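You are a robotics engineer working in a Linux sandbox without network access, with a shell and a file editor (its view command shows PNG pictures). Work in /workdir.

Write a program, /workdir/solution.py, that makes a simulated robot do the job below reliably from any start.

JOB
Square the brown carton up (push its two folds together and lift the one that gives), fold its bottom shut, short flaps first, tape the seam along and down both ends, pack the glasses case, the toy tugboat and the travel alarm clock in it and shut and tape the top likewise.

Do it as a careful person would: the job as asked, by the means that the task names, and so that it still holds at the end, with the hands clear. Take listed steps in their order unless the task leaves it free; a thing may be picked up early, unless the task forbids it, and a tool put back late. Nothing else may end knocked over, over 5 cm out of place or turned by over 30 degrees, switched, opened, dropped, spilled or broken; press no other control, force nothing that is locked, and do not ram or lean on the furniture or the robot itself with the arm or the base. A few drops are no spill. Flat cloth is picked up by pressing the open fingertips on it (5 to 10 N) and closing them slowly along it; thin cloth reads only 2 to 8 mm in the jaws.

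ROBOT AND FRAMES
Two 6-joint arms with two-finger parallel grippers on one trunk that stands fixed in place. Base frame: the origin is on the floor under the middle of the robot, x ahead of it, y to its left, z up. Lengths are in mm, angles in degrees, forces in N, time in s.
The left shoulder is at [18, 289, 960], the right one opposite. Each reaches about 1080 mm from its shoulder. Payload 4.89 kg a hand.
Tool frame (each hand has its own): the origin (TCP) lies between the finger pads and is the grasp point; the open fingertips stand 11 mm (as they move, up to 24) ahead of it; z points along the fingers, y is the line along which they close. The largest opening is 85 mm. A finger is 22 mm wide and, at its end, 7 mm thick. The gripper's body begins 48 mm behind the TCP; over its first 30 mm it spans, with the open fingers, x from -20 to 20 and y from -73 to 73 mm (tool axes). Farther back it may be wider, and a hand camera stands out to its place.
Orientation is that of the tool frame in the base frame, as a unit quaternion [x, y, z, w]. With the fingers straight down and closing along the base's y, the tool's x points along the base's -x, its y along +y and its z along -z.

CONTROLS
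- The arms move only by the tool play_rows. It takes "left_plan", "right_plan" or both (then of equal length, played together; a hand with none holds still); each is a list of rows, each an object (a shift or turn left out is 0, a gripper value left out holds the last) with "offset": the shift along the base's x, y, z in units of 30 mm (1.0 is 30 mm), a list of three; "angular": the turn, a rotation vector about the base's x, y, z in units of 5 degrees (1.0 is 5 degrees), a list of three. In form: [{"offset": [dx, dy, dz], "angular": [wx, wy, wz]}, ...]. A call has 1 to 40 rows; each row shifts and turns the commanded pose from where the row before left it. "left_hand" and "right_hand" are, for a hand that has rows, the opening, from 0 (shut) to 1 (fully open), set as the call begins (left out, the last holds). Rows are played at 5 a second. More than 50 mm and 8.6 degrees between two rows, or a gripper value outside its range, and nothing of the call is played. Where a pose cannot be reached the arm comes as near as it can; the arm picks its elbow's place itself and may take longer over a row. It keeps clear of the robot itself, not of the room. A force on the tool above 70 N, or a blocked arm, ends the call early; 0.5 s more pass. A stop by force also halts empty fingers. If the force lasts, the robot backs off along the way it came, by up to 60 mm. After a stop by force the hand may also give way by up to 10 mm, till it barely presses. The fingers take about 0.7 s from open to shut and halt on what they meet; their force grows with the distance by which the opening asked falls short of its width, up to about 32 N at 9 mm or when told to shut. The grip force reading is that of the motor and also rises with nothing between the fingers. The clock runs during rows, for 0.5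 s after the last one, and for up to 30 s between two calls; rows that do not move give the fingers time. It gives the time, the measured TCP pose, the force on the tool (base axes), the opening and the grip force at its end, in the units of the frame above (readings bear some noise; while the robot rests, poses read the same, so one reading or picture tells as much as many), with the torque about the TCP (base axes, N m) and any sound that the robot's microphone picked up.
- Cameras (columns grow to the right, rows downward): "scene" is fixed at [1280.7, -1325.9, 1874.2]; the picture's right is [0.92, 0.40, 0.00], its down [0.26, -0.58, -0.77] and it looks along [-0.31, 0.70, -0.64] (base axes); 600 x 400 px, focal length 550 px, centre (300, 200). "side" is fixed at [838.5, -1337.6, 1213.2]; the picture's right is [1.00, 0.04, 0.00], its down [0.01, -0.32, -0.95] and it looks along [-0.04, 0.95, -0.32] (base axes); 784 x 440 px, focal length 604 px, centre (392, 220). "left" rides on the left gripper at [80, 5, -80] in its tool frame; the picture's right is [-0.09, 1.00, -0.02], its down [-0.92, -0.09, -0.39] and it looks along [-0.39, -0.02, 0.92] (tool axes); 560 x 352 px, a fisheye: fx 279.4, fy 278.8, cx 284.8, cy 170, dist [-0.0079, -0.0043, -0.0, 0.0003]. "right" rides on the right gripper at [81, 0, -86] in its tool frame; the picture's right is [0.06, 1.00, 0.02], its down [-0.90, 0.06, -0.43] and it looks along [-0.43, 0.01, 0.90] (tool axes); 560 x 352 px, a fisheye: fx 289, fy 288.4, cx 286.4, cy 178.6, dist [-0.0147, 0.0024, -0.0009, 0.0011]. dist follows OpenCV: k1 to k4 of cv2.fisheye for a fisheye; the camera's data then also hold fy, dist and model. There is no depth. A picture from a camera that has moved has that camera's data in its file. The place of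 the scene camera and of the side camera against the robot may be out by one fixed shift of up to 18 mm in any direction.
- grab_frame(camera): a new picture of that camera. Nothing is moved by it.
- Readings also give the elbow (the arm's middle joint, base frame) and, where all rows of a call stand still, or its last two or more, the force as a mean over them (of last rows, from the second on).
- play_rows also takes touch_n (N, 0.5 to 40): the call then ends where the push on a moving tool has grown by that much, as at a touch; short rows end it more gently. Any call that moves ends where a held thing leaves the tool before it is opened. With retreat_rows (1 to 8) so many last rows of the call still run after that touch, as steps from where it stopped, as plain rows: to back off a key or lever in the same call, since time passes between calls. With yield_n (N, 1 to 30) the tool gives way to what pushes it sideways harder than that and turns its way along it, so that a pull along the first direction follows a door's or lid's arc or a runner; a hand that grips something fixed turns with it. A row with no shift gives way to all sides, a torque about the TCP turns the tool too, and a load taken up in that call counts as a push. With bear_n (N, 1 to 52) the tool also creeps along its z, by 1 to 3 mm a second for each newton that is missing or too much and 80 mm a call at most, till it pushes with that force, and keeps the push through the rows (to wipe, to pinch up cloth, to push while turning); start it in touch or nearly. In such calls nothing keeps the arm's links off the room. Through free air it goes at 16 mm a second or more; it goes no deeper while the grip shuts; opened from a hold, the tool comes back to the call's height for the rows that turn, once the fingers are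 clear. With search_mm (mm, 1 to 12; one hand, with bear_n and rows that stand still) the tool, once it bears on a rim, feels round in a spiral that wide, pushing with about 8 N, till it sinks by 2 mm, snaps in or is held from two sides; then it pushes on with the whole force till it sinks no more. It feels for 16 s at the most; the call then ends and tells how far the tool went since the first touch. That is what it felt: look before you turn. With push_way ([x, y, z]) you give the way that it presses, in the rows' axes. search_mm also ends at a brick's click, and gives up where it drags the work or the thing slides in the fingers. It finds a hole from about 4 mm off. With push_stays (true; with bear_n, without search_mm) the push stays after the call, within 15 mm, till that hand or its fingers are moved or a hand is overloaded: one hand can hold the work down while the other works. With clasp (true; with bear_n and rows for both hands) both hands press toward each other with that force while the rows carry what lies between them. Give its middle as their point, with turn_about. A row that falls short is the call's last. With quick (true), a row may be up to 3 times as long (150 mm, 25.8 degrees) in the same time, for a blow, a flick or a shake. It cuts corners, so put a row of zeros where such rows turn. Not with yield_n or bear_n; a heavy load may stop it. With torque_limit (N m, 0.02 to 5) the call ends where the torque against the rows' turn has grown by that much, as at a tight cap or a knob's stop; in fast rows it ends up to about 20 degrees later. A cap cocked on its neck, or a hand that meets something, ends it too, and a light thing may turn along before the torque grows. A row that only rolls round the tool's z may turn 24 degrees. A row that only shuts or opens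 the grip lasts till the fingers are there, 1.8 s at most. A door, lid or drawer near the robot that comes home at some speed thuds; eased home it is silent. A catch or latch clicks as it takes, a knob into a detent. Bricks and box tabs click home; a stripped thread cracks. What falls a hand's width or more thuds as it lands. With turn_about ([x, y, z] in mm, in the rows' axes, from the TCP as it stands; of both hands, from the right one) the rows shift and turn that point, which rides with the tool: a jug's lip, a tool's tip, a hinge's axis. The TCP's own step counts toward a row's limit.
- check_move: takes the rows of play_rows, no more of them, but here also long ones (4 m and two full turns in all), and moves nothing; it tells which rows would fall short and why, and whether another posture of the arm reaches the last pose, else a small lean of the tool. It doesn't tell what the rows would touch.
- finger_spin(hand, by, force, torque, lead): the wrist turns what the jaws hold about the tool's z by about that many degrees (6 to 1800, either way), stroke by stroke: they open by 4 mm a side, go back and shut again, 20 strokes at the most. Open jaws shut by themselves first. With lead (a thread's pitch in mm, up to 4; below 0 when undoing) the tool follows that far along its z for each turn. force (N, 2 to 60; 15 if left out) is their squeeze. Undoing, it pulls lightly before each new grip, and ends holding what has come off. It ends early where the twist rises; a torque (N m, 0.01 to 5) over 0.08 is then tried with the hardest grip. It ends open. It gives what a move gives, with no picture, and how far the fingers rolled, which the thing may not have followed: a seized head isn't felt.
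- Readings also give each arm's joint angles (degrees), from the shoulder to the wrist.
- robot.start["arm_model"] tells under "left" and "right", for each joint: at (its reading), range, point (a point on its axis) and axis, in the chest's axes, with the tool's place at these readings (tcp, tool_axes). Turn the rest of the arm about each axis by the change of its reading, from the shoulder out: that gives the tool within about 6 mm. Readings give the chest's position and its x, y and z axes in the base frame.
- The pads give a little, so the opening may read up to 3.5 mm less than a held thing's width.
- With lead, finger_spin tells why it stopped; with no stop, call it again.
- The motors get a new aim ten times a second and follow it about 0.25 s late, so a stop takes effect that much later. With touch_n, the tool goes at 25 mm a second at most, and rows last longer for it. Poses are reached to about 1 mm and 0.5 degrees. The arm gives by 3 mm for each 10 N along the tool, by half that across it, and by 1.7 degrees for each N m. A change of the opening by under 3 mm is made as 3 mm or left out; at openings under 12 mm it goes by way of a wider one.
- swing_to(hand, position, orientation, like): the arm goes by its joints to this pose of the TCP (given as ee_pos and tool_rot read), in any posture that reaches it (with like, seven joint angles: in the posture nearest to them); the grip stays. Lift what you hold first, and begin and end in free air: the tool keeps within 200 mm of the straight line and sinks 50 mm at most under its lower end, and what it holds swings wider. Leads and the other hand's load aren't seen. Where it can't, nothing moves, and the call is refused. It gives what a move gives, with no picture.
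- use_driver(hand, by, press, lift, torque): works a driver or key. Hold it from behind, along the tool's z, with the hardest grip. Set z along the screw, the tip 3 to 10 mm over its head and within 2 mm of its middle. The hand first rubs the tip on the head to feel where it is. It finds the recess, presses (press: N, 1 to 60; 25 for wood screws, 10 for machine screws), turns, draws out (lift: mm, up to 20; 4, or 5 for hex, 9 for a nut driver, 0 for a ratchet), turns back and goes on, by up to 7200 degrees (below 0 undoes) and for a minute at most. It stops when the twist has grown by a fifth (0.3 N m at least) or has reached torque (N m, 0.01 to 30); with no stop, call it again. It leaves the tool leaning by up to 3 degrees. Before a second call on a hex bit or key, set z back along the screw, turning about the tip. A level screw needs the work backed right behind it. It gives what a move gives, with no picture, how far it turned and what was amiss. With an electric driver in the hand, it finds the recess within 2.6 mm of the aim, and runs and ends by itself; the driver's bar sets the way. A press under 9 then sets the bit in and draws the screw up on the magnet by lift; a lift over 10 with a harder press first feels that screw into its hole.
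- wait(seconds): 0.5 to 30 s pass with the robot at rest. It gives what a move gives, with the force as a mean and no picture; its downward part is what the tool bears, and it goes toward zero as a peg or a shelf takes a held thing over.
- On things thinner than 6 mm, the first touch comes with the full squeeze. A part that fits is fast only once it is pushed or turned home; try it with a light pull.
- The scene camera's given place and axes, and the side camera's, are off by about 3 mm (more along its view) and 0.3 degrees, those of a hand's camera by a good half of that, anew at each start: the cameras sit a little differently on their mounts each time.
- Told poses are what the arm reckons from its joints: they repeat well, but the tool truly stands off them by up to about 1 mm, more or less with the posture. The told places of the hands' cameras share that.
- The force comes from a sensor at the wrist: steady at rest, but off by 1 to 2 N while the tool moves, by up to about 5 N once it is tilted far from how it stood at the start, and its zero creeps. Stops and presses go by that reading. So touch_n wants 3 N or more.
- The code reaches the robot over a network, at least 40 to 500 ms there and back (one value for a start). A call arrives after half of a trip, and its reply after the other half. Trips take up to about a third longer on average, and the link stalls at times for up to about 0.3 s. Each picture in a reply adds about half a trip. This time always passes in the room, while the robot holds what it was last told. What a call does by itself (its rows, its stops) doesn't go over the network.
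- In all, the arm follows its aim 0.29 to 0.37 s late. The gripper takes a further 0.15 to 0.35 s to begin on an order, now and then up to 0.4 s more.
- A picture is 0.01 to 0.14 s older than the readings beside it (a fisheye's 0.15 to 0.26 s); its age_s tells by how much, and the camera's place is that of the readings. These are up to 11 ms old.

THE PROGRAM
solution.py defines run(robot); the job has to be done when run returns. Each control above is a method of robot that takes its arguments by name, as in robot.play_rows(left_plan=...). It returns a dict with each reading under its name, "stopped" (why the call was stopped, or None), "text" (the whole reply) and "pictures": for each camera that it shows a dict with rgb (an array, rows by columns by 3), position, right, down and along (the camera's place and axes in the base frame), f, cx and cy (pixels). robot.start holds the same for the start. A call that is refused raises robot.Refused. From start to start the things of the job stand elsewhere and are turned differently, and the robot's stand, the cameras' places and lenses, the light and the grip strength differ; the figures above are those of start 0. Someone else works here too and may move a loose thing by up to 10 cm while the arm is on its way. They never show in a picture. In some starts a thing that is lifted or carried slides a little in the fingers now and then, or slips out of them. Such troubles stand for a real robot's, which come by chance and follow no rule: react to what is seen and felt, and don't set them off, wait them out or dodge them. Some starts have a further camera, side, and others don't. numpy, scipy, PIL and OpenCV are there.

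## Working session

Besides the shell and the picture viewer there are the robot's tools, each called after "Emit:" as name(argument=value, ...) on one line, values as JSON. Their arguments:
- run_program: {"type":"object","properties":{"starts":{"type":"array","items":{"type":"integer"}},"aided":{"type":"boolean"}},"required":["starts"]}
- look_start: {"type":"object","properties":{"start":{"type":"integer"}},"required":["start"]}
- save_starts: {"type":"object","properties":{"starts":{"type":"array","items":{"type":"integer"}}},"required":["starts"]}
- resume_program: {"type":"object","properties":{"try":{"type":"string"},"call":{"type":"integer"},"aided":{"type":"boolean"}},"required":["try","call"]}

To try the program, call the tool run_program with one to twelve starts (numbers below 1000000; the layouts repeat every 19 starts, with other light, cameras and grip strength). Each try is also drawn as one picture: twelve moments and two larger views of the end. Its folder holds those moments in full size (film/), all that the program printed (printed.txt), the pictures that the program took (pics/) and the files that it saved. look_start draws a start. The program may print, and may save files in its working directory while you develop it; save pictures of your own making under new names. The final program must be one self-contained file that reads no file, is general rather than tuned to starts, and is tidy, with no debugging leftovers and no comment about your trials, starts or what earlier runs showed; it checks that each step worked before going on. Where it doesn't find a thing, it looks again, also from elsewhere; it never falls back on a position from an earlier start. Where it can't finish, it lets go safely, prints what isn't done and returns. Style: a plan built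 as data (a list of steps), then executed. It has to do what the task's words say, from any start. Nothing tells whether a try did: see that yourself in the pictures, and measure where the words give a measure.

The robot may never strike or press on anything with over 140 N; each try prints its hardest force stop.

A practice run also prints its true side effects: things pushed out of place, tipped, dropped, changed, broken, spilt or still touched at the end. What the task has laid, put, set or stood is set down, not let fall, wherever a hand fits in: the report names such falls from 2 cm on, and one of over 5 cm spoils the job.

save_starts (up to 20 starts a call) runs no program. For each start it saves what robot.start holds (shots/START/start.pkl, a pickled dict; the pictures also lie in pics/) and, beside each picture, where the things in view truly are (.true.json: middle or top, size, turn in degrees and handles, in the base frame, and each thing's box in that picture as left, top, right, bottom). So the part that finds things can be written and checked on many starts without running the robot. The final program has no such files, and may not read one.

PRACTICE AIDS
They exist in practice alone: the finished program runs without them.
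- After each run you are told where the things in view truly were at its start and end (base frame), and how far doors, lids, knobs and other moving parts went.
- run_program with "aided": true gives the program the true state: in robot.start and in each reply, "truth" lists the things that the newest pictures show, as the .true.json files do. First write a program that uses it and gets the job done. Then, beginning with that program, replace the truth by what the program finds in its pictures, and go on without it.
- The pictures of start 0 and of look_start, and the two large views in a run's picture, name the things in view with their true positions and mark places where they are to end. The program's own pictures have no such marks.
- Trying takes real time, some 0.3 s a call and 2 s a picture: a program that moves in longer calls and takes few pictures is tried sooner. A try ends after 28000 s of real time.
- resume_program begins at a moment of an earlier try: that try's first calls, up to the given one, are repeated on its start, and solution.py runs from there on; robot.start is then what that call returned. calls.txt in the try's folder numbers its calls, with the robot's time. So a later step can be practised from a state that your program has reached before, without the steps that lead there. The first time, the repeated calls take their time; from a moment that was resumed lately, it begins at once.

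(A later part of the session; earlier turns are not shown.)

```bash
cd /workdir && cat src/f_moves.py src/g_bench.py
```

```text
# ---------------------------------------------------------------- manoeuvres: lists of moves in a thing's frame

Move = collections.namedtuple('Move', 'kind ways options')
LEG = 47


def move(kind, *moments, **options):
    """A move through moments, each of which gives poses by hand. `kind` names the method of Worker that makes it."""
    return Move(kind, {hand: [moment[hand] for moment in moments] for hand in (moments[0] if moments else ())}, options)


def within(place, moves):
    return [each._replace(ways={hand: [place @ pose for pose in way] for hand, way in each.ways.items()}) for each in moves]


def together(one, two):
    return [a._replace(ways={**a.ways, **b.ways}) for a, b in zip(one, two)]


def grip_on(shape, along, lean, camera):
    """A grip across a thing's y axis; the hand leans toward the thing's +x, and the camera is on that (+1) side or not."""
    point = (along, -16, 32) if shape.name == GUN else (along, 0, max(31, shape.bounds[2][1] - 16))
    return tool_at(point, leaning(X, lean), camera * X)


def using_grips(shape):
    """The hands and grips with which a thing can be put to its use."""
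    if shape.name == GUN:
        return [('right', grip_on(shape, -54, lean, 1)) for lean in (-37, -43)]
    along, lean = {CASE: (-10, -10), BOAT: (0, -10), CLOCK: (0, 25)}[shape.name]
    return [(hand, grip_on(shape, along * camera, lean * camera, camera)) for hand in HANDS for camera in (1, -1)]


def carrying_grips(shape):
    along, leans = (-60, (0, -25, -50)) if shape.name == GUN else (0, (0, -25, 25))
    return [(hand, grip_on(shape, along, lean, camera)) for hand in HANDS for lean in leans for camera in (1, -1)]


def holding(kind, shape, hand, grip):
    load = np.column_stack([apply(inv(grip), shape.balls[:, :3]), shape.balls[:, 3]])
    return move(kind, hand=hand, width=grip_width(shape), load=load)


def picking(shape, hand, grip):
    return [move('fly', {hand: moved(grip, 75 * Z)}, opening=grip_width(shape) + 22),
            move('verify', name=shape.name, hands=[hand]),
            move('creep', {hand: grip}),
            move('verify', name=shape.name, hands=[hand]),
            holding('take', shape, hand, grip),
            move('glide', {hand: moved(grip, 75 * Z)})]


def putting(shape, hand, grip):
    return [holding('hold', shape, hand, grip),
            move('fly', {hand: moved(grip, (120 if shape.name == GUN else 75) * Z)}),
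            move('land', {hand: grip}),
            move('release', hand=hand, opening=grip_width(shape) + 22),
            move('glide', {hand: moved(grip, 75 * Z)})]


def borrowing(shape, hand, grip):
    return picking(shape, hand, grip) + putting(shape, hand, grip)


def dragging(name, hand, touch, opening, force, places):
    """Fingertips press on a thing's top and take it along over the table, through poses given in its own frame."""
    return [move('fly', {hand: moved(touch @ frame(-30 * Z), 35 * Z)}, opening=opening),
            move('verify', name=name, hands=[hand]),
            move('feel', {hand: moved(touch, 5 * Z)}, {hand: moved(touch, -force / 2.5 * Z)}, force=force, stiffness=3),
            move('glide', *[{hand: place @ moved(touch, -force / 2.5 * Z)} for place in places], step=8),
            move('glide', {hand: places[-1] @ moved(touch, 60 * Z)})]


def squaring(lifter):
    """Pushes the flat carton's folds together, raises the one at +x and bends the walls well past square."""
    def hold(push, lean=0):
        return tool_at((push - 185, 0, 1 + 22 * sin(lean)), leaning(-X, lean), -X, (-11, 0, 21))

    def lift(angle, push=0):
        lean, up = np.interp(angle, [40, 90], [0, -15]), np.interp(angle, [10, 50], [7.7, 20])
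        radius, up = (150 - up, 0) if angle > 90 - lean else (150, up)
        point = (35 + radius * cos(angle) + 3.5 * sin(angle) - push, 0,
                 3.5 + radius * sin(angle) - 3.5 * cos(angle) * min(1, angle / 40))
        return tool_at(point, leaning(X, lean), X, (-11, 0, 21 - up))

    def both(angle, push, z=0):
        return {holder: moved(hold(push, np.interp(angle, [20, 80], [0, 35])), z * Z),
                lifter: moved(lift(angle, push * (angle <= 20)), z * Z)}

    holder = OTHER[lifter]
    rise = [(3, 8), (4, 8), (6, 8), (8, 7.2), (10, 5.6), (13, 4), (16, 2.8), (20, 1.6)] + [(a, 2) for a in range(25, 111, 5)]
    return [move('fly', both(2, -14, 60), opening=51),
            move('verify', name=CARTON, hands=HANDS),
            move('glide', both(2, -14), step=10),
            move('feel', both(2, 2), both(2, 8), force=40, stiffness=6.6),
            move('glide', *[both(*each) for each in rise]),
            move('glide', {holder: moved(hold(-30, 35), 3 * Z)}, {holder: moved(hold(-60, 30), 100 * Z)},
                 {holder: moved(hold(-60, 10), 170 * Z)}),
            move('glide', *[{lifter: lift(angle)} for angle in range(115, 141, 5)]),
            move('dwell', seconds=4),
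            move('glide', *[{lifter: lift(angle)} for angle in range(125, 64, -10)], {lifter: moved(lift(65), (45, 0, 60))})]


def turning(hand, before, after, degrees, lean, bias, goal=np.eye(4)):
    """One hand's share in clasping the carton by its ends and rolling it over, its middle from height `before` to `after`."""
    def clasp(place, height, share, gap):
        pose = tool_at(out * (HALF_LENGTH + gap), leaning(out, lean), camera * Z, (11 * camera, 0, 21))
        return {hand: place @ frame(height * Z) @ turn(X, bias + (share - 0.5) * degrees) @ pose}

    start, aloft = np.eye(4), 168 if degrees else before + 20
    out, camera = MIRROR[hand] * X, 1 if lean > 42 else -1
    return [move('fly', clasp(start, before + 30, 0, 50), opening=51),
            move('verify', name=CARTON, hands=HANDS),
            move('glide', clasp(start, before, 0, 40)),
            move('feel', clasp(start, before, 0, 1), clasp(start, before, 0, -4), force=12, stiffness=3.5, step=7),
            move('glide', clasp(start, aloft, 0, -4),
                 *[clasp(place, aloft, (k + 1) / 15, -4) for k, place in enumerate(between(start, goal, 15))]),
            move('glide', clasp(goal, after + 1, 1, -4), step=10),
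            move('glide', clasp(goal, after + 1, 1, 15), step=5),
            move('glide', clasp(goal, after + 30, 1, 35))]


def folding_short(middle):
    """Bends both short flaps far in, so that they stay nearly shut."""
    def on_flaps(angle, off=0, up=0):
        poses = {}
        for hand, side in MIRROR.items():
            out = side * X
            point = out * 112 + Z * (middle + 44 + up) + leaning(-out, angle) * 55 + leaning(out, 90 - angle) * (2 + off)
            poses[hand] = tool_at(point, leaning(out, 20), out, (np.interp(angle, [40, 100], [-11, 11]), 0, 24.5))
        return poses

    return [move('fly', on_flaps(0, 25, 60), opening=0),
            move('verify', name=CARTON, hands=HANDS),
            move('glide', on_flaps(0, 25), *[on_flaps(angle) for angle in np.linspace(0, 124, 14)], step=12),
            move('dwell', seconds=5, bearing=dict.fromkeys(HANDS, 1)),
            move('glide', on_flaps(100), on_flaps(80), on_flaps(60), on_flaps(30, 0, 90))]


def folding_long(middle, hand, side):
    """Folds a long flap by bearing on its edge, which doesn't push the carton away."""
    def on_edge(angle, up=0):
        point = out * 76.75 + Z * (middle + 48 + 1.75 * sin(angle) + up) + leaning(-out, angle) * np.interp(angle, [15, 35], [72, 76])
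        contact = np.interp(angle, [20, 75], [-2, -5]), 0, 21
        return {hand: tool_at(point, leaning(out, np.interp(angle, [30, 75], [15, 26])), out, contact)}

    out = side * Y
    return [move('fly', on_edge(0, 40), opening=51),
            move('glide', on_edge(0, 10)),
            move('creep', *[on_edge(angle) for angle in range(0, 76, 5)], force=25),
            move('dwell', seconds=5, bearing={hand: 2.5}),
            move('glide', on_edge(60, 3), on_edge(45, 3), on_edge(30, 3), on_edge(20, 70), on_edge(-25, 110))]


def folding_first(middle, hand, side):
    """Folds a long flap while the other hand keeps the short ones down."""
    weight = tool_at(Z * (middle + 44) - 41 * side * Y, leaning(-side * Y, 14), -side * Y, (11, 0, 11))
    down, up = {OTHER[hand]: weight}, {OTHER[hand]: moved(weight, (0, 10 * side, 115))}
    return [move('fly', up, opening=STROKE),
            move('creep', down, force=15),
            *folding_long(middle, hand, side),
            move('glide', up)]


def taping(middle, grip, along, lean, twist):
    """The left hand keeps the flaps down while the gun rolls up one end, along the seam and down the other end."""
    def gun(x, z, pitch):
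        nose = X * cos(pitch) - Z * sin(pitch)
        return {'right': frame((x, 0, z), np.column_stack([nose, np.cross(Y, nose), Y])) @ frame(-ROLLER) @ grip}

    def astride(z):
        return {'left': tool_at((70, 0, z), leaning(X, 24), X, (11, 0, 11))}

    def beside(z):
        camera = 1 if lean < 40 else -1
        return {'left': placed(along, -66, z, twist - 90) @ tool_at(0 * Z, leaning(X, lean), camera * X, (11 * camera, 0, 22.5))}

    return within(placed(0, 0, middle + HALF_HEIGHT, 180), [
        holding('hold', TAPE_GUN, 'right', grip),
        move('fly', astride(95), opening=STROKE),
        move('verify', name=CARTON, hands=['left']),
        move('feel', astride(40), astride(0), astride(-2), force=16, stiffness=3),
        move('fly', gun(-185, -30, 72)),
        move('gauge', hand='right', grip=grip),
        move('roll', gun(-140, -LEG, 72), *[gun(-126, z, 72) for z in np.linspace(-LEG, -7, 4)], force=5.6, stiffness=0.6),
        move('hear', sound='rip'),
        move('glide', gun(-129, -7, 75), gun(-129, 3, 85), gun(-124, 12, 92), gun(-114, 16, 100), step=5),
        move('roll', gun(-104, 17, 108), *[gun(x, 12, 108) for x in np.linspace(-104, -25, 4)], force=7.5, stiffness=2.3),
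        move('glide', astride(50)),
        move('fly', beside(55), opening=40),
        move('feel', beside(4), beside(-3), force=14, stiffness=3),
        move('roll', gun(-25, 14, 108), *[gun(x, 12, 108) for x in np.linspace(-25, 106, 5)], force=7.5, stiffness=2.3),
        move('glide', gun(106, 15, 112), gun(116, 16, 124), gun(126, 11, 134), gun(131, 1, 141), step=5),
        move('roll', gun(131, -8, 141), *[gun(126, z, 141) for z in np.linspace(-8, -LEG, 4)], force=5.6, stiffness=0.7),
        move('glide', gun(120, -LEG, 124), step=5),
        move('hear', sound='snap'),
        move('glide', gun(150, 8 - LEG, 124), gun(175, 10, 120)),
        move('glide', beside(60))])


def packing(shape, hand, grip):
    """Lowers a thing to its place on the carton's floor; the hand is tilted so that it fits between the flaps."""
    x, y, tilt = {CASE: (-15, -26, -18), BOAT: (-15, 26, 18), CLOCK: (91 - shape.bounds[0][1] / 2, 0, 0)}[shape.name]
    height = 8 + grip[2, 3] * cos(tilt) + grip_width(shape) / 2 * abs(sin(tilt))
    pose = frame((x, y, height)) @ turn(X, tilt) @ turn(Z, 180 * (grip[0, 0] > 0)) @ frame(axes=grip[:3, :3])
    return [holding('hold', shape, hand, grip),
            move('fly', {hand: moved(pose, 205 * Z)}),
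            move('verify', name=CARTON, hands=[hand]),
            move('land', {hand: pose}),
            holding('hold', shape, hand, grip),
            move('release', hand=hand, opening=grip_width(shape) + 8),
            move('glide', {hand: pose @ frame(-25 * Z)}, {hand: moved(pose, 205 * Z)}, step=12)]


# The variants among which the roomiest is chosen.
CLASPS = list(itertools.product((55, 45, 65, 28, 36), (0, 15, -15, 30)))
WEIGHTS = [(0, 30, 20), (0, 50, 20), (50, 55, 0)]
FOLDS = list(itertools.product(HANDS, (1, -1)))


# ---------------------------------------------------------------- finding the things

class Bench(Arms):
    """The arms together with what they have found out about the table and the things on it."""

    def __init__(self, robot):
        super().__init__(robot)
        self.top = self.half = None
        self.places, self.shapes, self.mounts, self.doubts = {}, {}, {}, {}
        self.forms = {shape.name: [each for each in SHAPES if each.name == shape.name] for shape in SHAPES}

    def note(self, name, pose, shape=None):
        self.places[name], self.shapes[name] = pose, shape or self.shapes[name]
        self.things[name] = box_around(pose, self.shapes[name].bounds)
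        if name == LEAFLET:
            self.things[name] = box_around(pose @ frame((0, -96, 0)) @ turn(X, -24), ((-210, 210), (0, 170), (0, 295)))

    def shot(self, hand):
        picture = self.robot.grab_frame(camera=hand)['pictures'][hand]
        axes = Rotation.from_matrix(np.column_stack([picture[axis] for axis in ('right', 'down', 'along')])).as_matrix()
        self.mounts[hand] = inv(self.pose(hand)) @ frame(picture['position'], axes)
        return picture, tuple(map(np.concatenate, zip(*[self.balls(each) for each in HANDS])))

    def sight(self, shot, without):
        """The table as a picture shows it, without some of the known things."""
        sight = Sight(shot, self.top, self.half, 1.5)
        sight.seen &= ~sight.covered([corners(BODY[0])])
        sight.seen &= ~sight.covered([apply(self.places[name], body * 1.04) for name in without
                                      for body in self.shapes[name].bodies + [TAPE_ROLL] * (name == GUN)])
        return sight.balance()

    def others(self, name):
        return [other for other in self.places if other != name and other in self.things]

    def on_table(self, points):
        """How far points lie within the table's edges."""
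        return (self.half - np.abs(apply(inv(self.top), points)[..., :2])).min(-1)

    def rest(self, *hands):
        for hand in hands:
            if distance(self.aim[hand], lookout(hand))[0] > 5:
                self.travel(hand, lookout(hand))

    def make_way(self, hand, poses):
        """Takes the other arm aside if it is near to where a hand is to go."""
        if mutual_gap(self.balls(hand, joints_for(hand, poses)), self.balls(OTHER[hand])).min() < 60:
            self.rest(OTHER[hand])

    def overview(self):
        """Pictures of the whole table, taken by both hands from high up."""
        shots = []
        for ahead, lean in ((150, 15), (0, -10)):
            self.play({hand: lookout(hand, ahead, lean) for hand in HANDS}, rest=3, grips=dict.fromkeys(HANDS, STROKE))
            shots += [self.shot(hand) for hand in HANDS]
        return shots

    def look(self, box, margin, sides, tilts=(0, 15, 30, 45, 55)):
        """Takes a camera to where it sees all of a box, leaning toward one of the sides, and takes a picture."""
        points, views = corners(box), []
        target = points.mean(0)
        for hand, side in sides.items():
            poses, costs = [], []
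            for tilt, around, roll in itertools.product(tilts, range(-50, 51, 25), range(0, 360, 30)):
                toward = apply(turn(Z, around), unit(side * (1, 1, 0)))
                camera = tool_at(target, leaning(toward, tilt), toward) @ turn(Z, roll)
                local = apply(inv(camera), points)
                back = max(((np.abs(local[:, :2]) + margin) / (0.9, 0.42) - local[:, 2:]).max(), 250)
                poses.append(camera @ frame(-Z * back) @ turn(X, -9) @ inv(self.mounts[hand]))
                costs.append(tilt + back / 10 + abs(around) / 3)
            q = joints_for(hand, np.array(poses))
            for k in np.flatnonzero(joint_room(q) > 6):
                views.append((costs[k] + 0.1 * np.abs(q[k] - self.joints(hand)).max(), hand, poses[k], q[k]))
        for _, hand, pose, q in sorted(views, key=lambda view: view[0]):
            balls, resting = self.balls(hand, q, STROKE), self.balls(OTHER[hand], joints_for(OTHER[hand], lookout(OTHER[hand])))
            if min(own_gap(balls), self.room_gap(balls), mutual_gap(balls, resting)) > 25:
                if box_gap(self.balls(OTHER[hand]), box) < 150:
                    self.rest(OTHER[hand])
                self.make_way(hand, [pose])
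                self.travel(hand, pose, STROKE)
                return self.shot(hand)
        raise Trouble('no camera gets the view that is needed')

    def is_taped(self, top):
        """Whether a band of another colour shows along the seam and down each end of the carton."""
        def share(shot, face, length, contrast):
            sight = Sight(shot, face, (length / 2, 60), 1)
            colour = cv2.blur(sight.colour, (5, 1))
            middle, sides = np.median(colour[48:72], 0), np.median(np.vstack([colour[:24], colour[-24:]]), 0)
            print('   ', (100 * np.linalg.norm(middle - sides, axis=-1))[::int(length / 10)].round().astype(int))  # DEBUG
            return np.mean(np.linalg.norm(middle - sides, axis=-1) > contrast)

        place, shares = self.places[CARTON], []
        for end in (place, place @ turn(Z, 180)):
            shot = self.look(box_around(end, ((40, HALF_LENGTH), (-60, 60), (top - 70, top))), 25, dict.fromkeys(HANDS, end[:3, 0]), (45, 55))
            shares += [share(shot, end @ frame((55, 0, top)), 110, 0.07),
                       share(shot, end @ frame((HALF_LENGTH, 0, top - 23)) @ turn(Y, 90), 36, 0.3)]
        return min(shares) > 0.7

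    def recognise(self, name, sights, least):
        """Notes where, and in which of its forms, the sights show a thing. Returns whether they do so well enough."""
        fits = [(search(sights, shape.tint, shape.bodies), shape) for shape in self.forms[name]]
        (pose, quality, _), shape = max(fits, key=lambda pair: (pair[0].quality > least, pair[0].cover * (1 + 0.01 * (pair is fits[0]))))
        seen(self, name, fits, sights)  # DEBUG
        if quality <= least:
            return False
        middle = frame(np.mean(shape.bounds, 1))
        ways = [pose, pose @ middle @ turn(Z, 180) @ inv(middle)]
        if shape is FLAT:
            pose = max(ways, key=lambda way: sum(sight.shows('white')[sight.covered([apply(way, LABEL)])].clip(0).sum()
                                                 for sight in sights))
        elif name == CARTON:
            pose = min(ways, key=lambda way: way[1, 0])
        self.note(name, pose, shape)
        return True

    def locate(self, name):
        """Finds a thing anew: where it was, then around there, then anywhere on the table."""
        misses = 0
        for _ in range(6):
            before = self.things[name]
            sides = {hand: shoulder(hand) - before[0][:3, 3] for hand in HANDS}
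            if len(self.shapes[name].bodies) > 2:
                sides = {hand: MIRROR[hand] * before[0][:3, 0] for hand in HANDS}
            shot = self.look(before, 25 + 0.3 * before[1][2] + 60 * (misses % 2), sides)
            if self.recognise(name, [self.sight(shot, self.others(name))], 0.55):
                shift = distance(before[0], self.things[name][0])[0]
                if shift > 7:
                    self.doubts.pop(name, None)
                if shift < 40:
                    return self.places[name]
            else:
                misses += 1
                if misses % 2 == 0:
                    self.rest(*HANDS)
                    self.find_all(self.overview())
        raise Trouble('the %s is not to be seen as it should be' % name)

    def find_all(self, shots):
        """Looks for every thing in the pictures; returns the names of those it did not find."""
        found = []
        for name in self.forms:
            if self.recognise(name, [self.sight(shot, found) for shot in shots], 0.35):
                found.append(name)
        return [name for name in self.forms if name not in found]

    def feel_table(self):
        """Touches a free spot of the table with shut fingers, for its exact height."""
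        spots = np.array([(x, y, self.table) for x in range(400, 850, 25) for y in range(-400, 401, 25)], float)
        free = np.min([box_gap((spots[:, None], np.zeros(1)), box) for box in self.things.values()] + [self.on_table(spots)], 0)
        spot = spots[np.argmax(np.minimum(free, 110) - 0.1 * np.linalg.norm(spots[:, :2] - AHEAD, axis=1))]
        hand = 'left' if spot[1] > 0 else 'right'
        self.travel(hand, tool_at(spot + 25 * Z, Z, -X, (0, 0, fingertip(0))), 0)
        if not self.shift({hand: -100 * Z}, step=3, touch_n=4):
            raise Trouble('the table is not where it seems to be')
        self.shift({hand: 6 * Z}, rest=3)
        self.press({hand: -Z}, 8, 3.3, self.forces())
        self.table = self.pose(hand)[2, 3] - fingertip(0)
        self.shift({hand: 60 * Z})
        self.rest(hand)

    def find_table(self, shots):
        self.top, self.half = table_outline(shots, self.table)
        if self.half[0] < self.half[1]:
            self.top, self.half = self.top @ turn(Z, 90), self.half[::-1]
        missing = self.find_all(shots)
        marker = self.places[LEAFLET][:3, 3] if LEAFLET in self.places else 2 * self.top[:3, 3]
        side = np.sign(apply(inv(self.top), marker)[1])
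        self.things['wall'] = (self.top @ frame((0, side * (self.half[1] + 200), 0)), np.array([2500, 200, 2000]))
        return missing


def lookout(hand, ahead=0, lean=-10):
    return tool_at((520 + ahead, 230 if hand == 'left' else -400, 1250), leaning(-X, lean), -X)
```

```bash
cd /workdir && cat src/h_worker.py; cat dev/dbg.py dev/r.py mk.sh lg.sh kine.sh res.py
```

```text
# ---------------------------------------------------------------- judging and making manoeuvres

AMPLE = 25.0


def postures(places, moves):
    """Runs through a manoeuvre in many frames at once; yields hand, joints, riding spheres and whether it flew there."""
    opening, load = dict.fromkeys(HANDS, STROKE), dict.fromkeys(HANDS, NOTHING)
    for kind, ways, options in moves:
        for hand in [options['hand']] if 'hand' in options else ways:
            opening[hand] = options.get('opening', options.get('width', opening[hand]))
            load[hand] = NOTHING if kind == 'release' else options.get('load', load[hand])
        for moment in list(zip(*ways.values()))[::-3][::-1]:
            yield kind == 'fly', {hand: (joints_for(hand, places @ pose), np.vstack([hand_balls(opening[hand]), load[hand]]))
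                                  for hand, pose in zip(ways, moment)}


def reach_room(places, moves):
    """For each frame, the degrees left to the joints' limits all through a manoeuvre."""
    room, last = np.full(len(places), AMPLE), {}
    for flown, moment in postures(places, moves):
        for hand, (q, _) in moment.items():
            jump = 0 if flown else np.nan_to_num(np.abs(q - last[hand]).max(-1))
            room, last[hand] = np.min([room, joint_room(q), 100 - jump + 0 * room], 0), q
    return room


class Worker(Bench):
    """Makes manoeuvres. Each kind of move is a method that takes the hands' ways in the base frame."""

    def __init__(self, robot):
        super().__init__(robot)
        self.offset, self.slip, self.zero = {}, {}, self.forces()

    def room(self, places, moves, skip, body=None):
        """For each frame, the least room (mm or degrees) that the arms have in a manoeuvre around `body`."""
        room = reach_room(places, moves)
        kept, balls = room > 0, {}
        for _, moment in postures(places[kept], moves) if kept.any() else ():
            balls.update({hand: arm_balls(hand, *posture) for hand, posture in moment.items()})
            gaps = [room[kept]] + ([mutual_gap(*balls.values())] if len(balls) == 2 else [])
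            for hand in moment:
                centres, radii = part(balls[hand], LINKS)
                gaps += [own_gap(balls[hand]), (centres[..., 2] - radii).min(-1) - self.table]
                gaps += [box_gap(part(balls[hand], MOVING), box) for name, box in self.things.items() if name not in skip]
                if body:
                    local = (centres - places[kept, None, :3, 3]) @ places[kept, :3, :3]
                    gaps.append(box_gap((local, radii), box_around(np.eye(4), body.bounds)))
            room[kept] = np.min(gaps, 0)
        return room

    def best(self, place, variants, skip, body=None, least=0):
        """The first variant of a manoeuvre that has ample room in one frame, or else the one with most room."""
        chosen = None
        for moves in variants:
            room = self.room(place[None], moves, skip, body)[0] if least < AMPLE else least
            if room > least:
                chosen, least = moves, room
        if chosen is None:
            raise Trouble('the arms have no room for this')
        return chosen

    def perform(self, place, moves):
        moves = within(place, moves)
        first = next(hand for each in moves for hand in each.ways)
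        self.make_way(first, [pose for each in moves for pose in each.ways.get(first, [])])
        self.sounds, self.offset, self.slip = [], dict.fromkeys(HANDS, 0 * Z), dict.fromkeys(HANDS, np.eye(4))
        for kind, ways, options in moves:
            if kind == 'fly':
                self.offset.update(dict.fromkeys(ways, 0 * Z))
            ways = {hand: [moved(pose @ self.slip[hand], self.offset[hand]) for pose in way] for hand, way in ways.items()}
            getattr(self, kind)(ways, **options)
            trace(self, place, kind, ways)  # DEBUG

    def fly(self, ways, opening=None):
        for hand, (pose,) in ways.items():
            self.travel(hand, pose, opening)
        self.wait(0.5)
        self.zero.update({hand: self.force(hand) for hand in ways})

    def glide(self, ways, step=20):
        self.play(ways, step, rest=3)

    def feel(self, ways, force, stiffness, step=10):
        """Goes toward the last pose as far as it takes to push with that force; later poses are shifted alike."""
        zero = self.forces()
        self.glide({hand: way[:-1] for hand, way in ways.items()}, step)
        self.press({hand: unit((way[-1] - way[-2])[:3, 3]) for hand, way in ways.items()}, force, stiffness, zero)
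        for hand, way in ways.items():
            self.offset[hand] = self.offset[hand] + (self.aim[hand] - way[-1])[:3, 3]

    def roll(self, ways, force, stiffness):
        """Comes down on a surface from the first pose, and keeps pressing on it through the others."""
        (hand, (clear, *way)), = ways.items()
        self.glide({hand: [clear]}, 8)
        zero, toward, depth = self.forces(), unit((way[0] - clear)[:3, 3]), 0
        for pose in way:
            self.glide({hand: [moved(pose, depth * toward)]}, 7)
            self.press({hand: toward}, force, stiffness, zero)
            depth = (self.aim[hand] - pose)[:3, 3] @ toward
        self.offset[hand] = self.offset[hand] + (depth - force / stiffness) * toward

    def creep(self, ways, force=6):
        if self.play(ways, 5, rest=3, touch_n=force):
            raise Trouble('something is in the way of the %s hand' % ' or the '.join(ways))

    def land(self, ways):
        (hand, (pose,)), = ways.items()
        touched = self.play({hand: moved(pose, 15 * Z)}, 5, touch_n=10) or self.play({hand: moved(pose, -15 * Z)}, 1.2, touch_n=4)
        if not touched or distance(self.aim[hand], pose)[0] > 35:
            raise Trouble('the %s hand cannot set its load down' % hand)

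    def dwell(self, _, seconds, bearing=None):
        self.wait(seconds)
        for hand, force in (bearing or {}).items():
            if np.linalg.norm(self.force(hand) - self.zero[hand]) < force:
                raise Trouble('the %s hand has missed its flap' % hand)

    def hear(self, _, sound):
        if sound not in ' '.join(self.sounds):
            raise Trouble('the tape was not heard to ' + sound)

    def take(self, _, hand, width, load):
        self.grip(hand, 0)
        self.hold(_, hand, width, load)

    def hold(self, _, hand, width, load):
        if not 0.6 * width < self.opening(hand) < width + 8:
            raise Trouble('the %s hand does not hold what it should' % hand)
        self.load[hand] = load

    def gauge(self, _, hand, grip):
        """Sees from its hub how far the gun has slid and sagged in the jaws; later poses make up for that."""
        def slipped(x, y, sag):
            return moved(turn_about(grip[:3, 3], Y, sag), (x, y, 0))

        gun = self.pose(hand) @ inv(grip)
        sight = Sight((self.shot(hand)[0], (NOTHING[:, :3], NOTHING[:, 3])), gun @ frame((30, 5, 55)), (55, 55), 0.7)
        sight.colour -= math.log(255)
        found = fit([sight], 'red', [HUB], [(0, 0, sag) for sag in (0, 8, 16)], lambda *slip: gun @ slipped(*slip))
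        change = inv(gun) @ found.pose
        x, sag = (change @ grip - grip)[0, 3], math.degrees(math.asin(change[0, 2]))
        print('  gauge %.1f %.1f q%.2f' % (x, sag, found.quality))  # DEBUG
        if found.quality < 0.4 or abs(x) > 20 or abs(sag) > 16:
            raise Trouble('the tape gun sits askew in the hand')
        self.slip[hand] = inv(grip) @ turn_about(ROLLER, Y, 0.35 * sag) @ inv(slipped(x, 0, sag)) @ grip

    def release(self, _, hand, opening):
        self.load[hand] = NOTHING
        self.grip(hand, opening)

    def verify(self, _, name, hands):
        """Makes sure, from where the hands hover, that a thing still is where it was seen."""
        sights = [self.sight(self.shot(hand), self.others(name)) for hand in hands]
        shape = self.shapes[name]
        misfit = doubt(sights, shape.tint, [apply(self.places[name], body) for body in shape.bodies])
        print('  verify %s %.2f' % (name, misfit))  # DEBUG
        if misfit > self.doubts.get(name, 0.15) + 0.2:
            self.doubts[name] = misfit
            raise Trouble('the %s has moved' % name)


import pickle, base64, builtins
LOG=open('log.txt','w')
def print(*a): builtins.print(*a,file=LOG,flush=True)
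def truth(a,cam='scene'):
    t=a.robot.grab_frame(camera=cam).get('truth')
    if isinstance(t,dict): t=t.get('things',t)
    return {x['name']:x for x in t or []}
def ang(a,keys='',cam='scene'):
    T=truth(a,cam); d={''.join(w[0] for w in n.split()[2:]):t['now'] for n,t in T.items() if 'now' in t}
    s=' '.join('%s=%s'%kv for kv in d.items())
    t=T.get('brown carton inside')
    return s+(' box %s %s'%(t['top'],t['yaw']) if t else '')
def where(a):
    T=truth(a); return '; '.join('%s %s %s'%(n.split()[-1],t.get('middle',t.get('centre')),t.get('yaw')) for n,t in T.items() if 'carton' not in n)
VERBOSE=[False]
def trace(a,place,kind,ways):
    if VERBOSE[0] and kind in('roll','glide','feel','land','dwell','take'):
        print('   ',kind,' | '.join('%s F%s off%s o%.0f'%(h[0],(place[:3,:3].T@(a.force(h)-a.zero[h])).round(1).tolist(),(place[:3,:3].T@a.offset[h]).round(1).tolist() if kind in('feel','roll') else '',a.opening(h))+(' g%.0f'%a.reply[h+'_gripper_force'] if kind=='take' else '') for h in ways or HANDS).replace(', ',','),a.sounds[-1:] or '','t%.0f'%a.reply['time'])
KEEP='aim load table things top half places shapes forms mounts work_spot flat_spot reserved lane quarter side'.split()
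KNOWN=SHAPES+[a for p in PLAN for a in p if isinstance(a,Shape)]
def enc(s): return next((i for i,k in enumerate(KNOWN) if k is s),tuple(s))
def dec(s): return KNOWN[s] if isinstance(s,int) else Shape(*s)
def dump(w,i):
    d={k:getattr(w,k) for k in KEEP if hasattr(w,k)}; d['shapes']={k:enc(v) for k,v in w.shapes.items()}; d['forms']={k:[enc(s) for s in v] for k,v in w.forms.items()}
    pickle.dump(d,open('state%02d.pkl'%i,'wb'))
def restore(w,text):
    d=pickle.loads(base64.b64decode(text)); d['shapes']={k:dec(v) for k,v in d['shapes'].items()}; d['forms']={k:[dec(s) for s in v] for k,v in d['forms'].items()}; w.__dict__.update(d)
TN={LEAFLET:'leaflet',GUN:'red tape gun',CASE:'glasses case',BOAT:'toy tugboat',CLOCK:'travel alarm clock'}
TRUTH={}
class Spy:
    def __init__(s,r): s.r=r
    def __getattr__(s,k): return getattr(s.r,k)
    def grab_frame(s,camera):
        g=s.r.grab_frame(camera=camera); t=g.get('truth')
        if isinstance(t,dict): t=t.get('things',t)
        TRUTH.clear(); TRUTH.update({x['name']:x for x in t or []}); return g
def seen(w,name,fits,sights):
    f,shape=max(fits,key=lambda p:(p[0].quality>0.55,p[0].cover)); e=''
    if f.pose is not None:
        t=TRUTH.get(TN.get(name,'brown carton inside'))
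        if t and shape is not FLAT:
            d=apply(inv(f.pose),t.get('centre',t.get('top'))); e='err %.0f %.0f %.0f'%(d[0],d[1],wrap(t['yaw']-yaw_of(f.pose),90))+(' tilt %d'%t['tilt'] if t.get('tilt') else '')
        e='(%.0f,%.0f) %.0f '%(*f.pose[:2,3],yaw_of(f.pose))+e
    print('  locate' if len(sights)==1 else '  find',name.split()[-1],e,' '.join('%.2f/%.0f'%(p[0].quality,p[0].cover) for p in fits))
def dev_run(robot,first=0,last=99,state=None,verbose=True):
    VERBOSE[0]=verbose; w=Packer(Spy(robot))
    if state: restore(w,state)
    for i,(text,step,*a) in enumerate(PLAN):
        if first<=i<=last:
            dump(w,i); print(i,text,'t%.1f'%w.reply['time']); said=[]
            for attempt in range(7):
                try:
                    if attempt:
                        w.let_go()
                        if i>2: w.locate(CARTON)
                    step(w,*a); break
                except Trouble as e:
                    e=re.sub('; the commanded.*| .the readings are.*','',str(e)); said.append(e)
                    print('TROUBLE',e,'t%.0f'%w.reply['time']); builtins.print('T',i,e); print('  TRUTH',ang(w),where(w))
                    if attempt==6 or said.count(e)>2 and 'left the tool' not in e: builtins.print('GAVE UP'); return
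            if verbose and i>4: print('  TRUTH',ang(w))
def run(robot): dev_run(robot)
#!/bin/bash
# mk.sh dev/x.py ... : core + given files -> solution.py
cd /workdir; cat src/[a-z]_*.py dev/dbg.py "$@" > solution.py
#!/bin/bash
# lg.sh RUN_startN FIRST [LAST]: log of plan steps
sed -n "/^$2 /,/^$(( ${3:-$2} + 1 )) /p" /workdir/runs/$1/log.txt | sed 's/array(//; s/\.,/,/g; s/, */,/g; s/\[ */[/g; s/\.\])/]/; s/^ */ /; s/ off o/ o/g; s/np.float64//g; s/; the commanded pose.*//' | cut -c1-${W:-150}
#!/bin/bash
cd /workdir; A=(${@:-$(seq 0 18)}); echo ${A[@]} | tr ' ' '\n' | OMP_NUM_THREADS=1 OPENBLAS_NUM_THREADS=1 xargs -P2 -n1 python3 dev/kine.py 2>&1 | sort -n
"""res.py RUN STEP [LAST]: builds solution.py that resumes RUN at plan step STEP; prints the call to resume from"""
import sys,glob,re,base64,os
run=sorted(glob.glob('/workdir/runs/%s*'%sys.argv[1]))[0]; i=int(sys.argv[2]); last=int((sys.argv[3:] or [99])[0])
t=float(re.findall(r'^%d .* t([\d.]+)$'%i,open(run+('/log.txt' if os.path.exists(run+'/log.txt') else '/printed.txt')).read(),re.M)[0])
call=max(int(l.split()[0]) for l in open(run+'/calls.txt') if float(l.split()[1])<=t+0.06)
open('/workdir/dev/r2.py','w').write("def run(robot): dev_run(robot,%d,%d,%r)\n"%(i,last,base64.b64encode(open(run+'/state%02d.pkl'%i,'rb').read())))
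os.system('/workdir/mk.sh %s dev/r2.py'%os.environ.get('X','')); print(os.path.basename(run),call)
```

```bash
cd /workdir && cat src/i_steps.py
```

```text
# ---------------------------------------------------------------- laying out the work

LOOSE = (CARTON,) + GOODS
LYING, UPENDED, UPRIGHT = 77.0, HALF_HEIGHT + FLAP, HALF_HEIGHT
AREA = 75.0


def squared_at(flat):
    """The frame of the squared carton, with its x toward the right hand, and the roll that brings its bottom up."""
    reverse = lifter_at(flat) == 'left'
    return flat @ placed(-75, 0, 0, 180 * reverse), 90 if reverse else -90


def lifter_at(flat):
    return 'right' if flat[1, 0] < 0 else 'left'


def ground(place, moves, shape):
    """The part of the table that a manoeuvre on the carton needs for itself, as a box."""
    points = [block(*shape.bounds)]
    for _, moment in postures(place[None], moves):
        for hand, posture in moment.items():
            (centres,), radii = part(arm_balls(hand, *posture), MOVING)
            local = apply(inv(place), centres)
            low = local[:, 2] - radii < AREA
            points += [local[low] + side * radii[low, None] for side in (-1, 1)]
    return box_around(place, card(*points).bounds)


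class Planner(Worker):
    """Chooses where on the table the work is done, and brings the things to where the arms can handle them."""

    def __init__(self, robot):
        super().__init__(robot)
        self.work_spot = self.flat_spot = self.held = None
        self.reserved, self.lane = [], []
        self.quarter = self.side = 0

    def spots(self, bounds, pitch, yaws, margin):
        """Frames all over the table in which a thing lies well within its edges."""
        grid = apply(self.top, block(*[np.arange(-h, h, pitch) for h in self.half], [0]))
        grid = grid[np.linalg.norm(grid[:, :2], axis=1) < 1150]
        places = np.array([frame(point) for point in grid])[:, None] @ np.array([turn(Z, yaw) for yaw in yaws])
        places = places.reshape(-1, 4, 4)
        return places[self.on_table(spread(places, block(*bounds))).min(-1) > margin]

    def strain(self, places, needs, skip):
        """For each frame, how cramped the arms are by a list of needs, each met by any of its variants."""
        strain = np.zeros(len(places))
        for variants, body in needs:
            kept = np.isfinite(strain)
            room = np.max([self.room(places[kept], moves, skip, body) for moves in variants], 0)
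            strain[kept] += np.where(room > 0, np.exp(-room / 8), np.inf)
        return strain

    def clearance(self, name, places, boxes):
        """How far a thing in each of these frames is from all the boxes."""
        balls = self.shapes[name].balls
        return np.min([box_gap((spread(places, balls[:, :3]), balls[:, 3]), box) for box in boxes], 0)

    def choose_spots(self):
        tall = standing(UPENDED)
        turns = [([turning(hand, *heights, -90, *clasp) for clasp in CLASPS], tall)
                 for hand in HANDS for heights in ((UPENDED, LYING), (LYING, UPRIGHT))]
        needs = [need for middle in (UPENDED, UPRIGHT) for need in (
            ([folding_short(middle)], standing(middle)),
            ([taping(middle, grip, *weight) for _, grip in using_grips(TAPE_GUN) for weight in WEIGHTS], standing(middle, 90, 90)),
            ([folding_first(middle, *fold) for fold in FOLDS], standing(middle)),
            *[([folding_long(middle, hand, side) for hand in HANDS], standing(middle)) for side in (1, -1)])]
        packs = [([packing(self.shapes[name], *hold) for hold in using_grips(self.shapes[name])[::2]], None) for name in GOODS]
        places = self.spots(tall.bounds, 20, range(-70, -15, 5), 45)
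        places = places[np.linalg.norm(places[:, :2, 3] - (600, 0), axis=1) < 200]
        strain = self.strain(places, needs + turns + packs, LOOSE) + np.exp((100 - self.on_table(places[:, :3, 3])) / 30)
        if not np.isfinite(strain).any():
            raise Trouble('no spot of the table suits both arms')
        self.work_spot = places[np.argmin(strain)]
        print('  work', self.work_spot[:3, 3].round(), round(yaw_of(self.work_spot)), round(strain.min(), 2))  # DEBUG
        self.reserved = [ground(self.work_spot, self.best(self.work_spot, variants, LOOSE, body), lying(UPENDED, UPENDED))
                         for variants, body in needs + turns]
        self.choose_flat_spot()

    def choose_flat_spot(self):
        """Finds a spot for squaring the carton to which it can be slid, and reserves that and the way there."""
        start, places = self.places[CARTON], self.spots(FLAT.bounds, 30, [*range(-160, -10, 10), *range(20, 170, 10)], -20)
        places = places[np.linalg.norm(places[:, :2, 3] - self.work_spot[:2, 3], axis=1) < 250]
        cost = np.array([distance(start, place)[1] / 300 + distance(squared_at(place)[0], self.work_spot)[0] / 600 for place in places])
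        for hand in HANDS:
            own = np.array([lifter_at(place) == hand for place in places])
            cost[own] += self.strain(places[own], [([squaring(hand)], None)], LOOSE)
        fixed = [box for name, box in self.things.items() if name not in LOOSE]
        for k in np.argsort(cost)[:np.isfinite(cost).sum()]:
            way = self.slideway(start, places[k], fixed)
            try:
                self.clasp_for(squared_at(places[k])[0], LYING, UPENDED, squared_at(places[k])[1], LOOSE, 10)
                self.slide_for(way, LOOSE)
            except Trouble:
                continue
            self.flat_spot = places[k]
            print('  flat', self.flat_spot[:3, 3].round(), round(yaw_of(self.flat_spot)), round(cost[k], 2))  # DEBUG
            self.reserved += [ground(places[k], squaring(lifter_at(places[k])), FLAT)]
            self.lane = [box_around(place, [*(FLAT.bounds[:2] + (-15, 15)), (0, AREA)]) for place in way[1:]]
            return
        raise Trouble('the carton cannot be brought to where both arms reach it')

    def slideway(self, start, goal, boxes):
        """Poses through which the flat carton slides from start to goal past the boxes, or None."""
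        share = np.linspace(0, 1, 11)
        for late in (1, 2, 4):
            way = np.array([frame((goal - start)[:3, 3] * (1 - (1 - t) ** late)) @ start @ turn(Z, yaw_of(inv(start) @ goal) * t ** late)
                            for t in share])
            clear = self.clearance(CARTON, way, boxes)
            if np.all(clear >= np.minimum(clear[0] - 4 + 40 * share, 15)):
                return list(way)
        return None

    def slide_for(self, way, skip):
        if way is None:
            raise Trouble('something is in the way of the carton')
        touches = [placed(x, 0, 7, yaw) @ tool_at(0 * Z, leaning(X, lean), X, (11 * (lean > 0), 0, 11))
                   for lean in (0, 30) for x in (0, -80, 80) for yaw in range(0, 360, 90)]
        return self.best(way[0], [dragging(CARTON, hand, touch, STROKE, 7, [inv(way[0]) @ place for place in way[1:]])
                                  for touch in touches for hand in HANDS], skip)

    def clasp_for(self, place, before, after, degrees, skip, least=0):
        goal = inv(place) @ self.work_spot
        return together(*[self.best(place, [turning(hand, before, after, degrees, *clasp, goal) for clasp in CLASPS],
                                    skip, None, least) for hand in HANDS])

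    def awkwardness(self, name, places):
        shape, gone = self.shapes[name], GOODS[:GOODS.index(name)] if name in GOODS else ()
        return self.strain(places, [([borrowing(shape, *hold) for hold in using_grips(shape)], None)], [name, *gone])

    def is_handy(self, name):
        """Whether a thing lies out of the way of the work, and so that it can be taken as its use requires."""
        place = self.places[name][None]
        return self.clearance(name, place, self.reserved + self.lane)[0] > 5 and self.awkwardness(name, place)[0] < 0.5

    def park(self, name):
        """Carries a thing to a handy place. Returns False if no hand can do so from where it lies."""
        start, shape = self.places[name], self.shapes[name]
        places = self.spots(shape.bounds, 30, range(0, 360, 30), 25)
        clear = np.minimum(self.clearance(name, places, self.reserved + self.lane) - 12,
                           self.clearance(name, places, [box for other, box in self.things.items() if other != name]) - 25)
        places, clear = places[clear > 0], clear[clear > 0]
        cost = self.awkwardness(name, places) + 0.5 * np.exp(-clear / 20) + np.exp(-self.on_table(places[:, :3, 3]) / 60)
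        cost += [distance(start, place)[0] / 1000 + distance(start, place)[1] / 1000 for place in places]
        places, cost, options = places[np.argsort(cost)[:400]], np.sort(cost)[:400], []
        for hand, grip in carrying_grips(shape):
            room = self.room(start[None], picking(shape, hand, grip), [name])[0]
            if room > 0 and len(places):
                total = cost + 2 * np.exp(-room / 8) + self.strain(places, [([putting(shape, hand, grip)], None)], [name])
                options += [(total.min(), hand, grip, places[np.argmin(total)])] * int(np.isfinite(total).any())
        if not options:
            return False
        _, hand, grip, place = min(options, key=lambda option: option[0])
        print('  park', name, hand, place[:3, 3].round(), round(yaw_of(place)), round(_, 2))  # DEBUG
        self.pick(name, hand, grip)
        self.put(name, hand, grip, place)
        return True

    def pick(self, name, hand, grip):
        self.held = name, hand, grip
        self.perform(self.places[name], picking(self.shapes[name], hand, grip))
        del self.things[name]

    def put(self, name, hand, grip, place):
        self.perform(place, putting(self.shapes[name], hand, grip))
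        self.note(name, place)
        self.held = None

    def draw_gun(self):
        """Presses a fingertip on the gun, on its handle if that can be reached, and draws it nearer."""
        place = self.places[GUN]
        hand = min(HANDS, key=lambda each: np.linalg.norm(shoulder(each) - place[:3, 3]))
        home = unit(apply(inv(place), shoulder(hand)) * (1, 1, 0))
        boxes = [box for name, box in self.things.items() if name != GUN]
        slants = [tool_at(0 * Z, leaning(apply(turn(Z, yaw), home), lean), Z) @ turn(Z, roll)
                  for lean in range(36, 72, 3) for yaw in range(-36, 37, 3) for roll in (0, -20, 20)]
        slants = np.array([pose @ frame((9, 5 * pose[2, 1] / sin(20), -22)) for pose in slants])
        for point in [(-138, -16, 47)] + [(38, 10, 56) + radius * home for radius in (20, 32, 44)]:
            pulls = [frame(length * apply(turn(Z, yaw), home)) for length in (130, 70) for yaw in sorted(range(-75, 76, 15), key=abs)]
            pulls = [pull for pull in pulls if self.on_table(apply(place @ pull, point)) > 60
                     and self.clearance(GUN, (place @ pull)[None], boxes)[0] > 20]
            touches = moved(slants, point)
            touches = touches[np.argsort(-self.room(place @ touches, [move('fly', {hand: np.eye(4)}, opening=0)], [GUN]))[:25]]
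            try:
                moves = self.best(place, [dragging(GUN, hand, touch, 0, 19, pulls[:1]) for touch in touches if pulls], [GUN])
            except Trouble:
                continue
            self.perform(place, moves)
            self.note(GUN, place @ pulls[0])
            return
        raise Trouble('the tape gun lies out of reach')


# ---------------------------------------------------------------- the steps of the job

class Packer(Planner):
    """Each step ends with a check and raises Trouble if it fails; it can then be taken again."""

    def survey(self):
        if self.table is None:
            self.shift(dict.fromkeys(HANDS, 80 * Z))
        shots = self.overview()
        self.table = table_level(shots[2:])
        self.find_table(shots)
        self.feel_table()
        missing = set(self.find_table(shots)) - {LEAFLET}
        if missing:
            raise Trouble('not found: ' + ', '.join(sorted(missing)))

    def clear_spots(self):
        for name in GOODS:
            if not self.is_handy(name):
                self.fetch(name)

    def slide_carton(self):
        for _ in range(4):
            place = self.locate(CARTON)
            length, angle = distance(place, self.flat_spot)
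            if length < 15 and angle < 4:
                self.lane = []
                return
            way = self.slideway(place, self.flat_spot, [box for name, box in self.things.items() if name != CARTON])
            self.perform(place, self.slide_for(way, [CARTON]))
            self.note(CARTON, self.flat_spot)
        raise Trouble('the carton does not slide')

    def fetch(self, name):
        """Sees to it that a thing lies handy. Returns the hands and grips that can take it for its use."""
        for _ in range(7):
            place, shape = self.locate(name), self.shapes[name]
            if self.is_handy(name):
                return [hold for hold in using_grips(shape) if self.room(place[None], borrowing(shape, *hold), [name])[0] > 4]
            if self.park(name):
                continue
            near = [other for other in self.others(name) if other in GOODS and self.clearance(name, place[None], [self.things[other]]) < 45]
            for other in near:
                self.locate(other)
            if not any(map(self.park, near)) and name == GUN:
                self.draw_gun()
        raise Trouble('the %s cannot be taken' % name)

    def reshape(self, moves, place, shape):
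        """Makes a manoeuvre on the carton, and looks whether that left it in the new shape."""
        self.forms[CARTON] = [shape, self.shapes[CARTON]]
        self.perform(self.places[CARTON], moves)
        self.note(CARTON, place, max(self.forms[CARTON], key=lambda form: form.bounds[2, 1]))
        self.locate(CARTON)
        if self.shapes[CARTON] is not shape:
            raise Trouble('the carton has not taken its new shape')
        self.forms[CARTON] = [shape]

    def square(self, shape):
        flat = self.places[CARTON]
        if self.shapes[CARTON] is FLAT:
            place, self.quarter = squared_at(flat)
            self.reshape(self.best(flat, [squaring(lifter_at(flat))], [CARTON]), place, shape)

    def roll_over(self, before, after, shape):
        if self.shapes[CARTON] is not shape:
            degrees = self.quarter if after == UPENDED else -90
            self.reshape(self.clasp_for(self.places[CARTON], before, after, degrees, [CARTON]), self.work_spot, shape)

    def settle(self, middle, variants, skip, body=None):
        """The number of a manoeuvre's roomiest variant. If the carton has strayed too far for it, it is first carried back."""
        for _ in range(3):
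            place = self.places[CARTON]
            rooms = np.array([self.room(np.array([place, self.work_spot]), moves, skip, body) for moves in variants])
            here, there = rooms.max(0)
            if here > np.clip(there - 3, 0, 4) and distance(place, self.work_spot)[0] < 40:
                return rooms[:, 0].argmax()
            if there <= 0:
                break
            self.reshape(self.clasp_for(place, middle, middle, 0, [CARTON]), self.work_spot, self.shapes[CARTON])
        raise Trouble('the arms have no room around the carton')

    def fold_short(self, middle):
        self.settle(middle, [folding_short(middle)], [CARTON])
        self.reshape(folding_short(middle), self.places[CARTON], standing(middle, 72))

    def fold_first(self, middle, *shapes):
        if self.shapes[CARTON] is not shapes[self.side > 0]:
            variants = [folding_first(middle, *fold) for fold in FOLDS]
            chosen = self.settle(middle, variants, [CARTON], standing(middle))
            self.side = FOLDS[chosen][1]
            self.reshape(variants[chosen], self.places[CARTON], shapes[self.side > 0])

    def fold_second(self, middle, shape):
        if self.shapes[CARTON] is not shape:
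            variants = [folding_long(middle, hand, -self.side) for hand in HANDS]
            self.reshape(variants[self.settle(middle, variants, [CARTON], standing(middle))], self.places[CARTON], shape)

    def tape(self, middle, shut):
        if self.shapes[CARTON] is shut and self.is_taped(middle + HALF_HEIGHT):
            return
        choices = [(grip, *weight) for _, grip in self.fetch(GUN) for weight in WEIGHTS]
        grip, *weight = choices[self.settle(middle, [taping(middle, *choice) for choice in choices], [CARTON, GUN], standing(middle, 90, 90))]
        self.forms[CARTON] = [shut, standing(middle, 90, AJAR)]
        self.pick(GUN, 'right', grip)
        self.perform(self.places[CARTON], taping(middle, grip, *weight))
        self.put(GUN, 'right', grip, self.places[GUN])
        self.locate(CARTON)
        if self.shapes[CARTON] is not shut or not self.is_taped(middle + HALF_HEIGHT):
            raise Trouble('the tape does not hold the seam and both ends')

    def pack(self, name):
        holds, shape = self.fetch(name), self.shapes[name]
        hand, grip = holds[self.settle(UPRIGHT, [packing(shape, *hold) for hold in holds], [CARTON, name])]
        self.pick(name, hand, grip)
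        self.perform(self.places[CARTON], packing(shape, hand, grip))
        del self.forms[name]
        self.held = None
        self.locate(CARTON)

    def let_go(self):
        """Draws both hands back, and lays what one of them still holds where it was taken from."""
        for hand in HANDS:
            if self.room_gap(self.balls(hand)) < 15:
                self.shift({hand: -25 * self.aim[hand][:3, 2]}, step=10)
            for _ in range(5):
                if self.room_gap(self.balls(hand)) < 15:
                    self.shift({hand: 45 * Z}, step=15)
        if self.held:
            name, hand, grip = self.held
            if len(self.load[hand]) and self.opening(hand) > 10:
                self.put(name, hand, grip, self.places[name])
            self.load[hand], self.held = NOTHING, None
            self.note(name, self.places[name])
        self.rest(*HANDS)


def closing(side, middle):
    return [('fold the short %s flaps' % side, Packer.fold_short, middle),
            ('fold the first long %s flap' % side, Packer.fold_first, middle,
             standing(middle, 85, AJAR, 0), standing(middle, 85, 0, AJAR)),
            ('fold the second long %s flap' % side, Packer.fold_second, middle, standing(middle, 90, AJAR)),
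            ('tape the ' + side, Packer.tape, middle, closed(middle))]


PLAN = [
    ('find the table and the things on it', Packer.survey),
    ('choose where to work', Packer.choose_spots),
    ('put aside what is in the way', Packer.clear_spots),
    ('slide the carton within reach of both hands', Packer.slide_carton),
    ('bring the tape gun within reach', Packer.fetch, GUN),
    ('square the carton up', Packer.square, lying(UPENDED, UPENDED)),
    ('turn its bottom up', Packer.roll_over, LYING, UPENDED, standing(UPENDED)),
    *closing('bottom', UPENDED),
    ('lay the carton on its side', Packer.roll_over, UPENDED, LYING, lying(UPENDED, HALF_HEIGHT)),
    ('stand it on its bottom', Packer.roll_over, LYING, UPRIGHT, standing(UPRIGHT)),
    *[('pack the ' + name, Packer.pack, name) for name in GOODS],
    *closing('top', UPRIGHT),
    ('take the hands clear', Packer.rest, *HANDS)]
```

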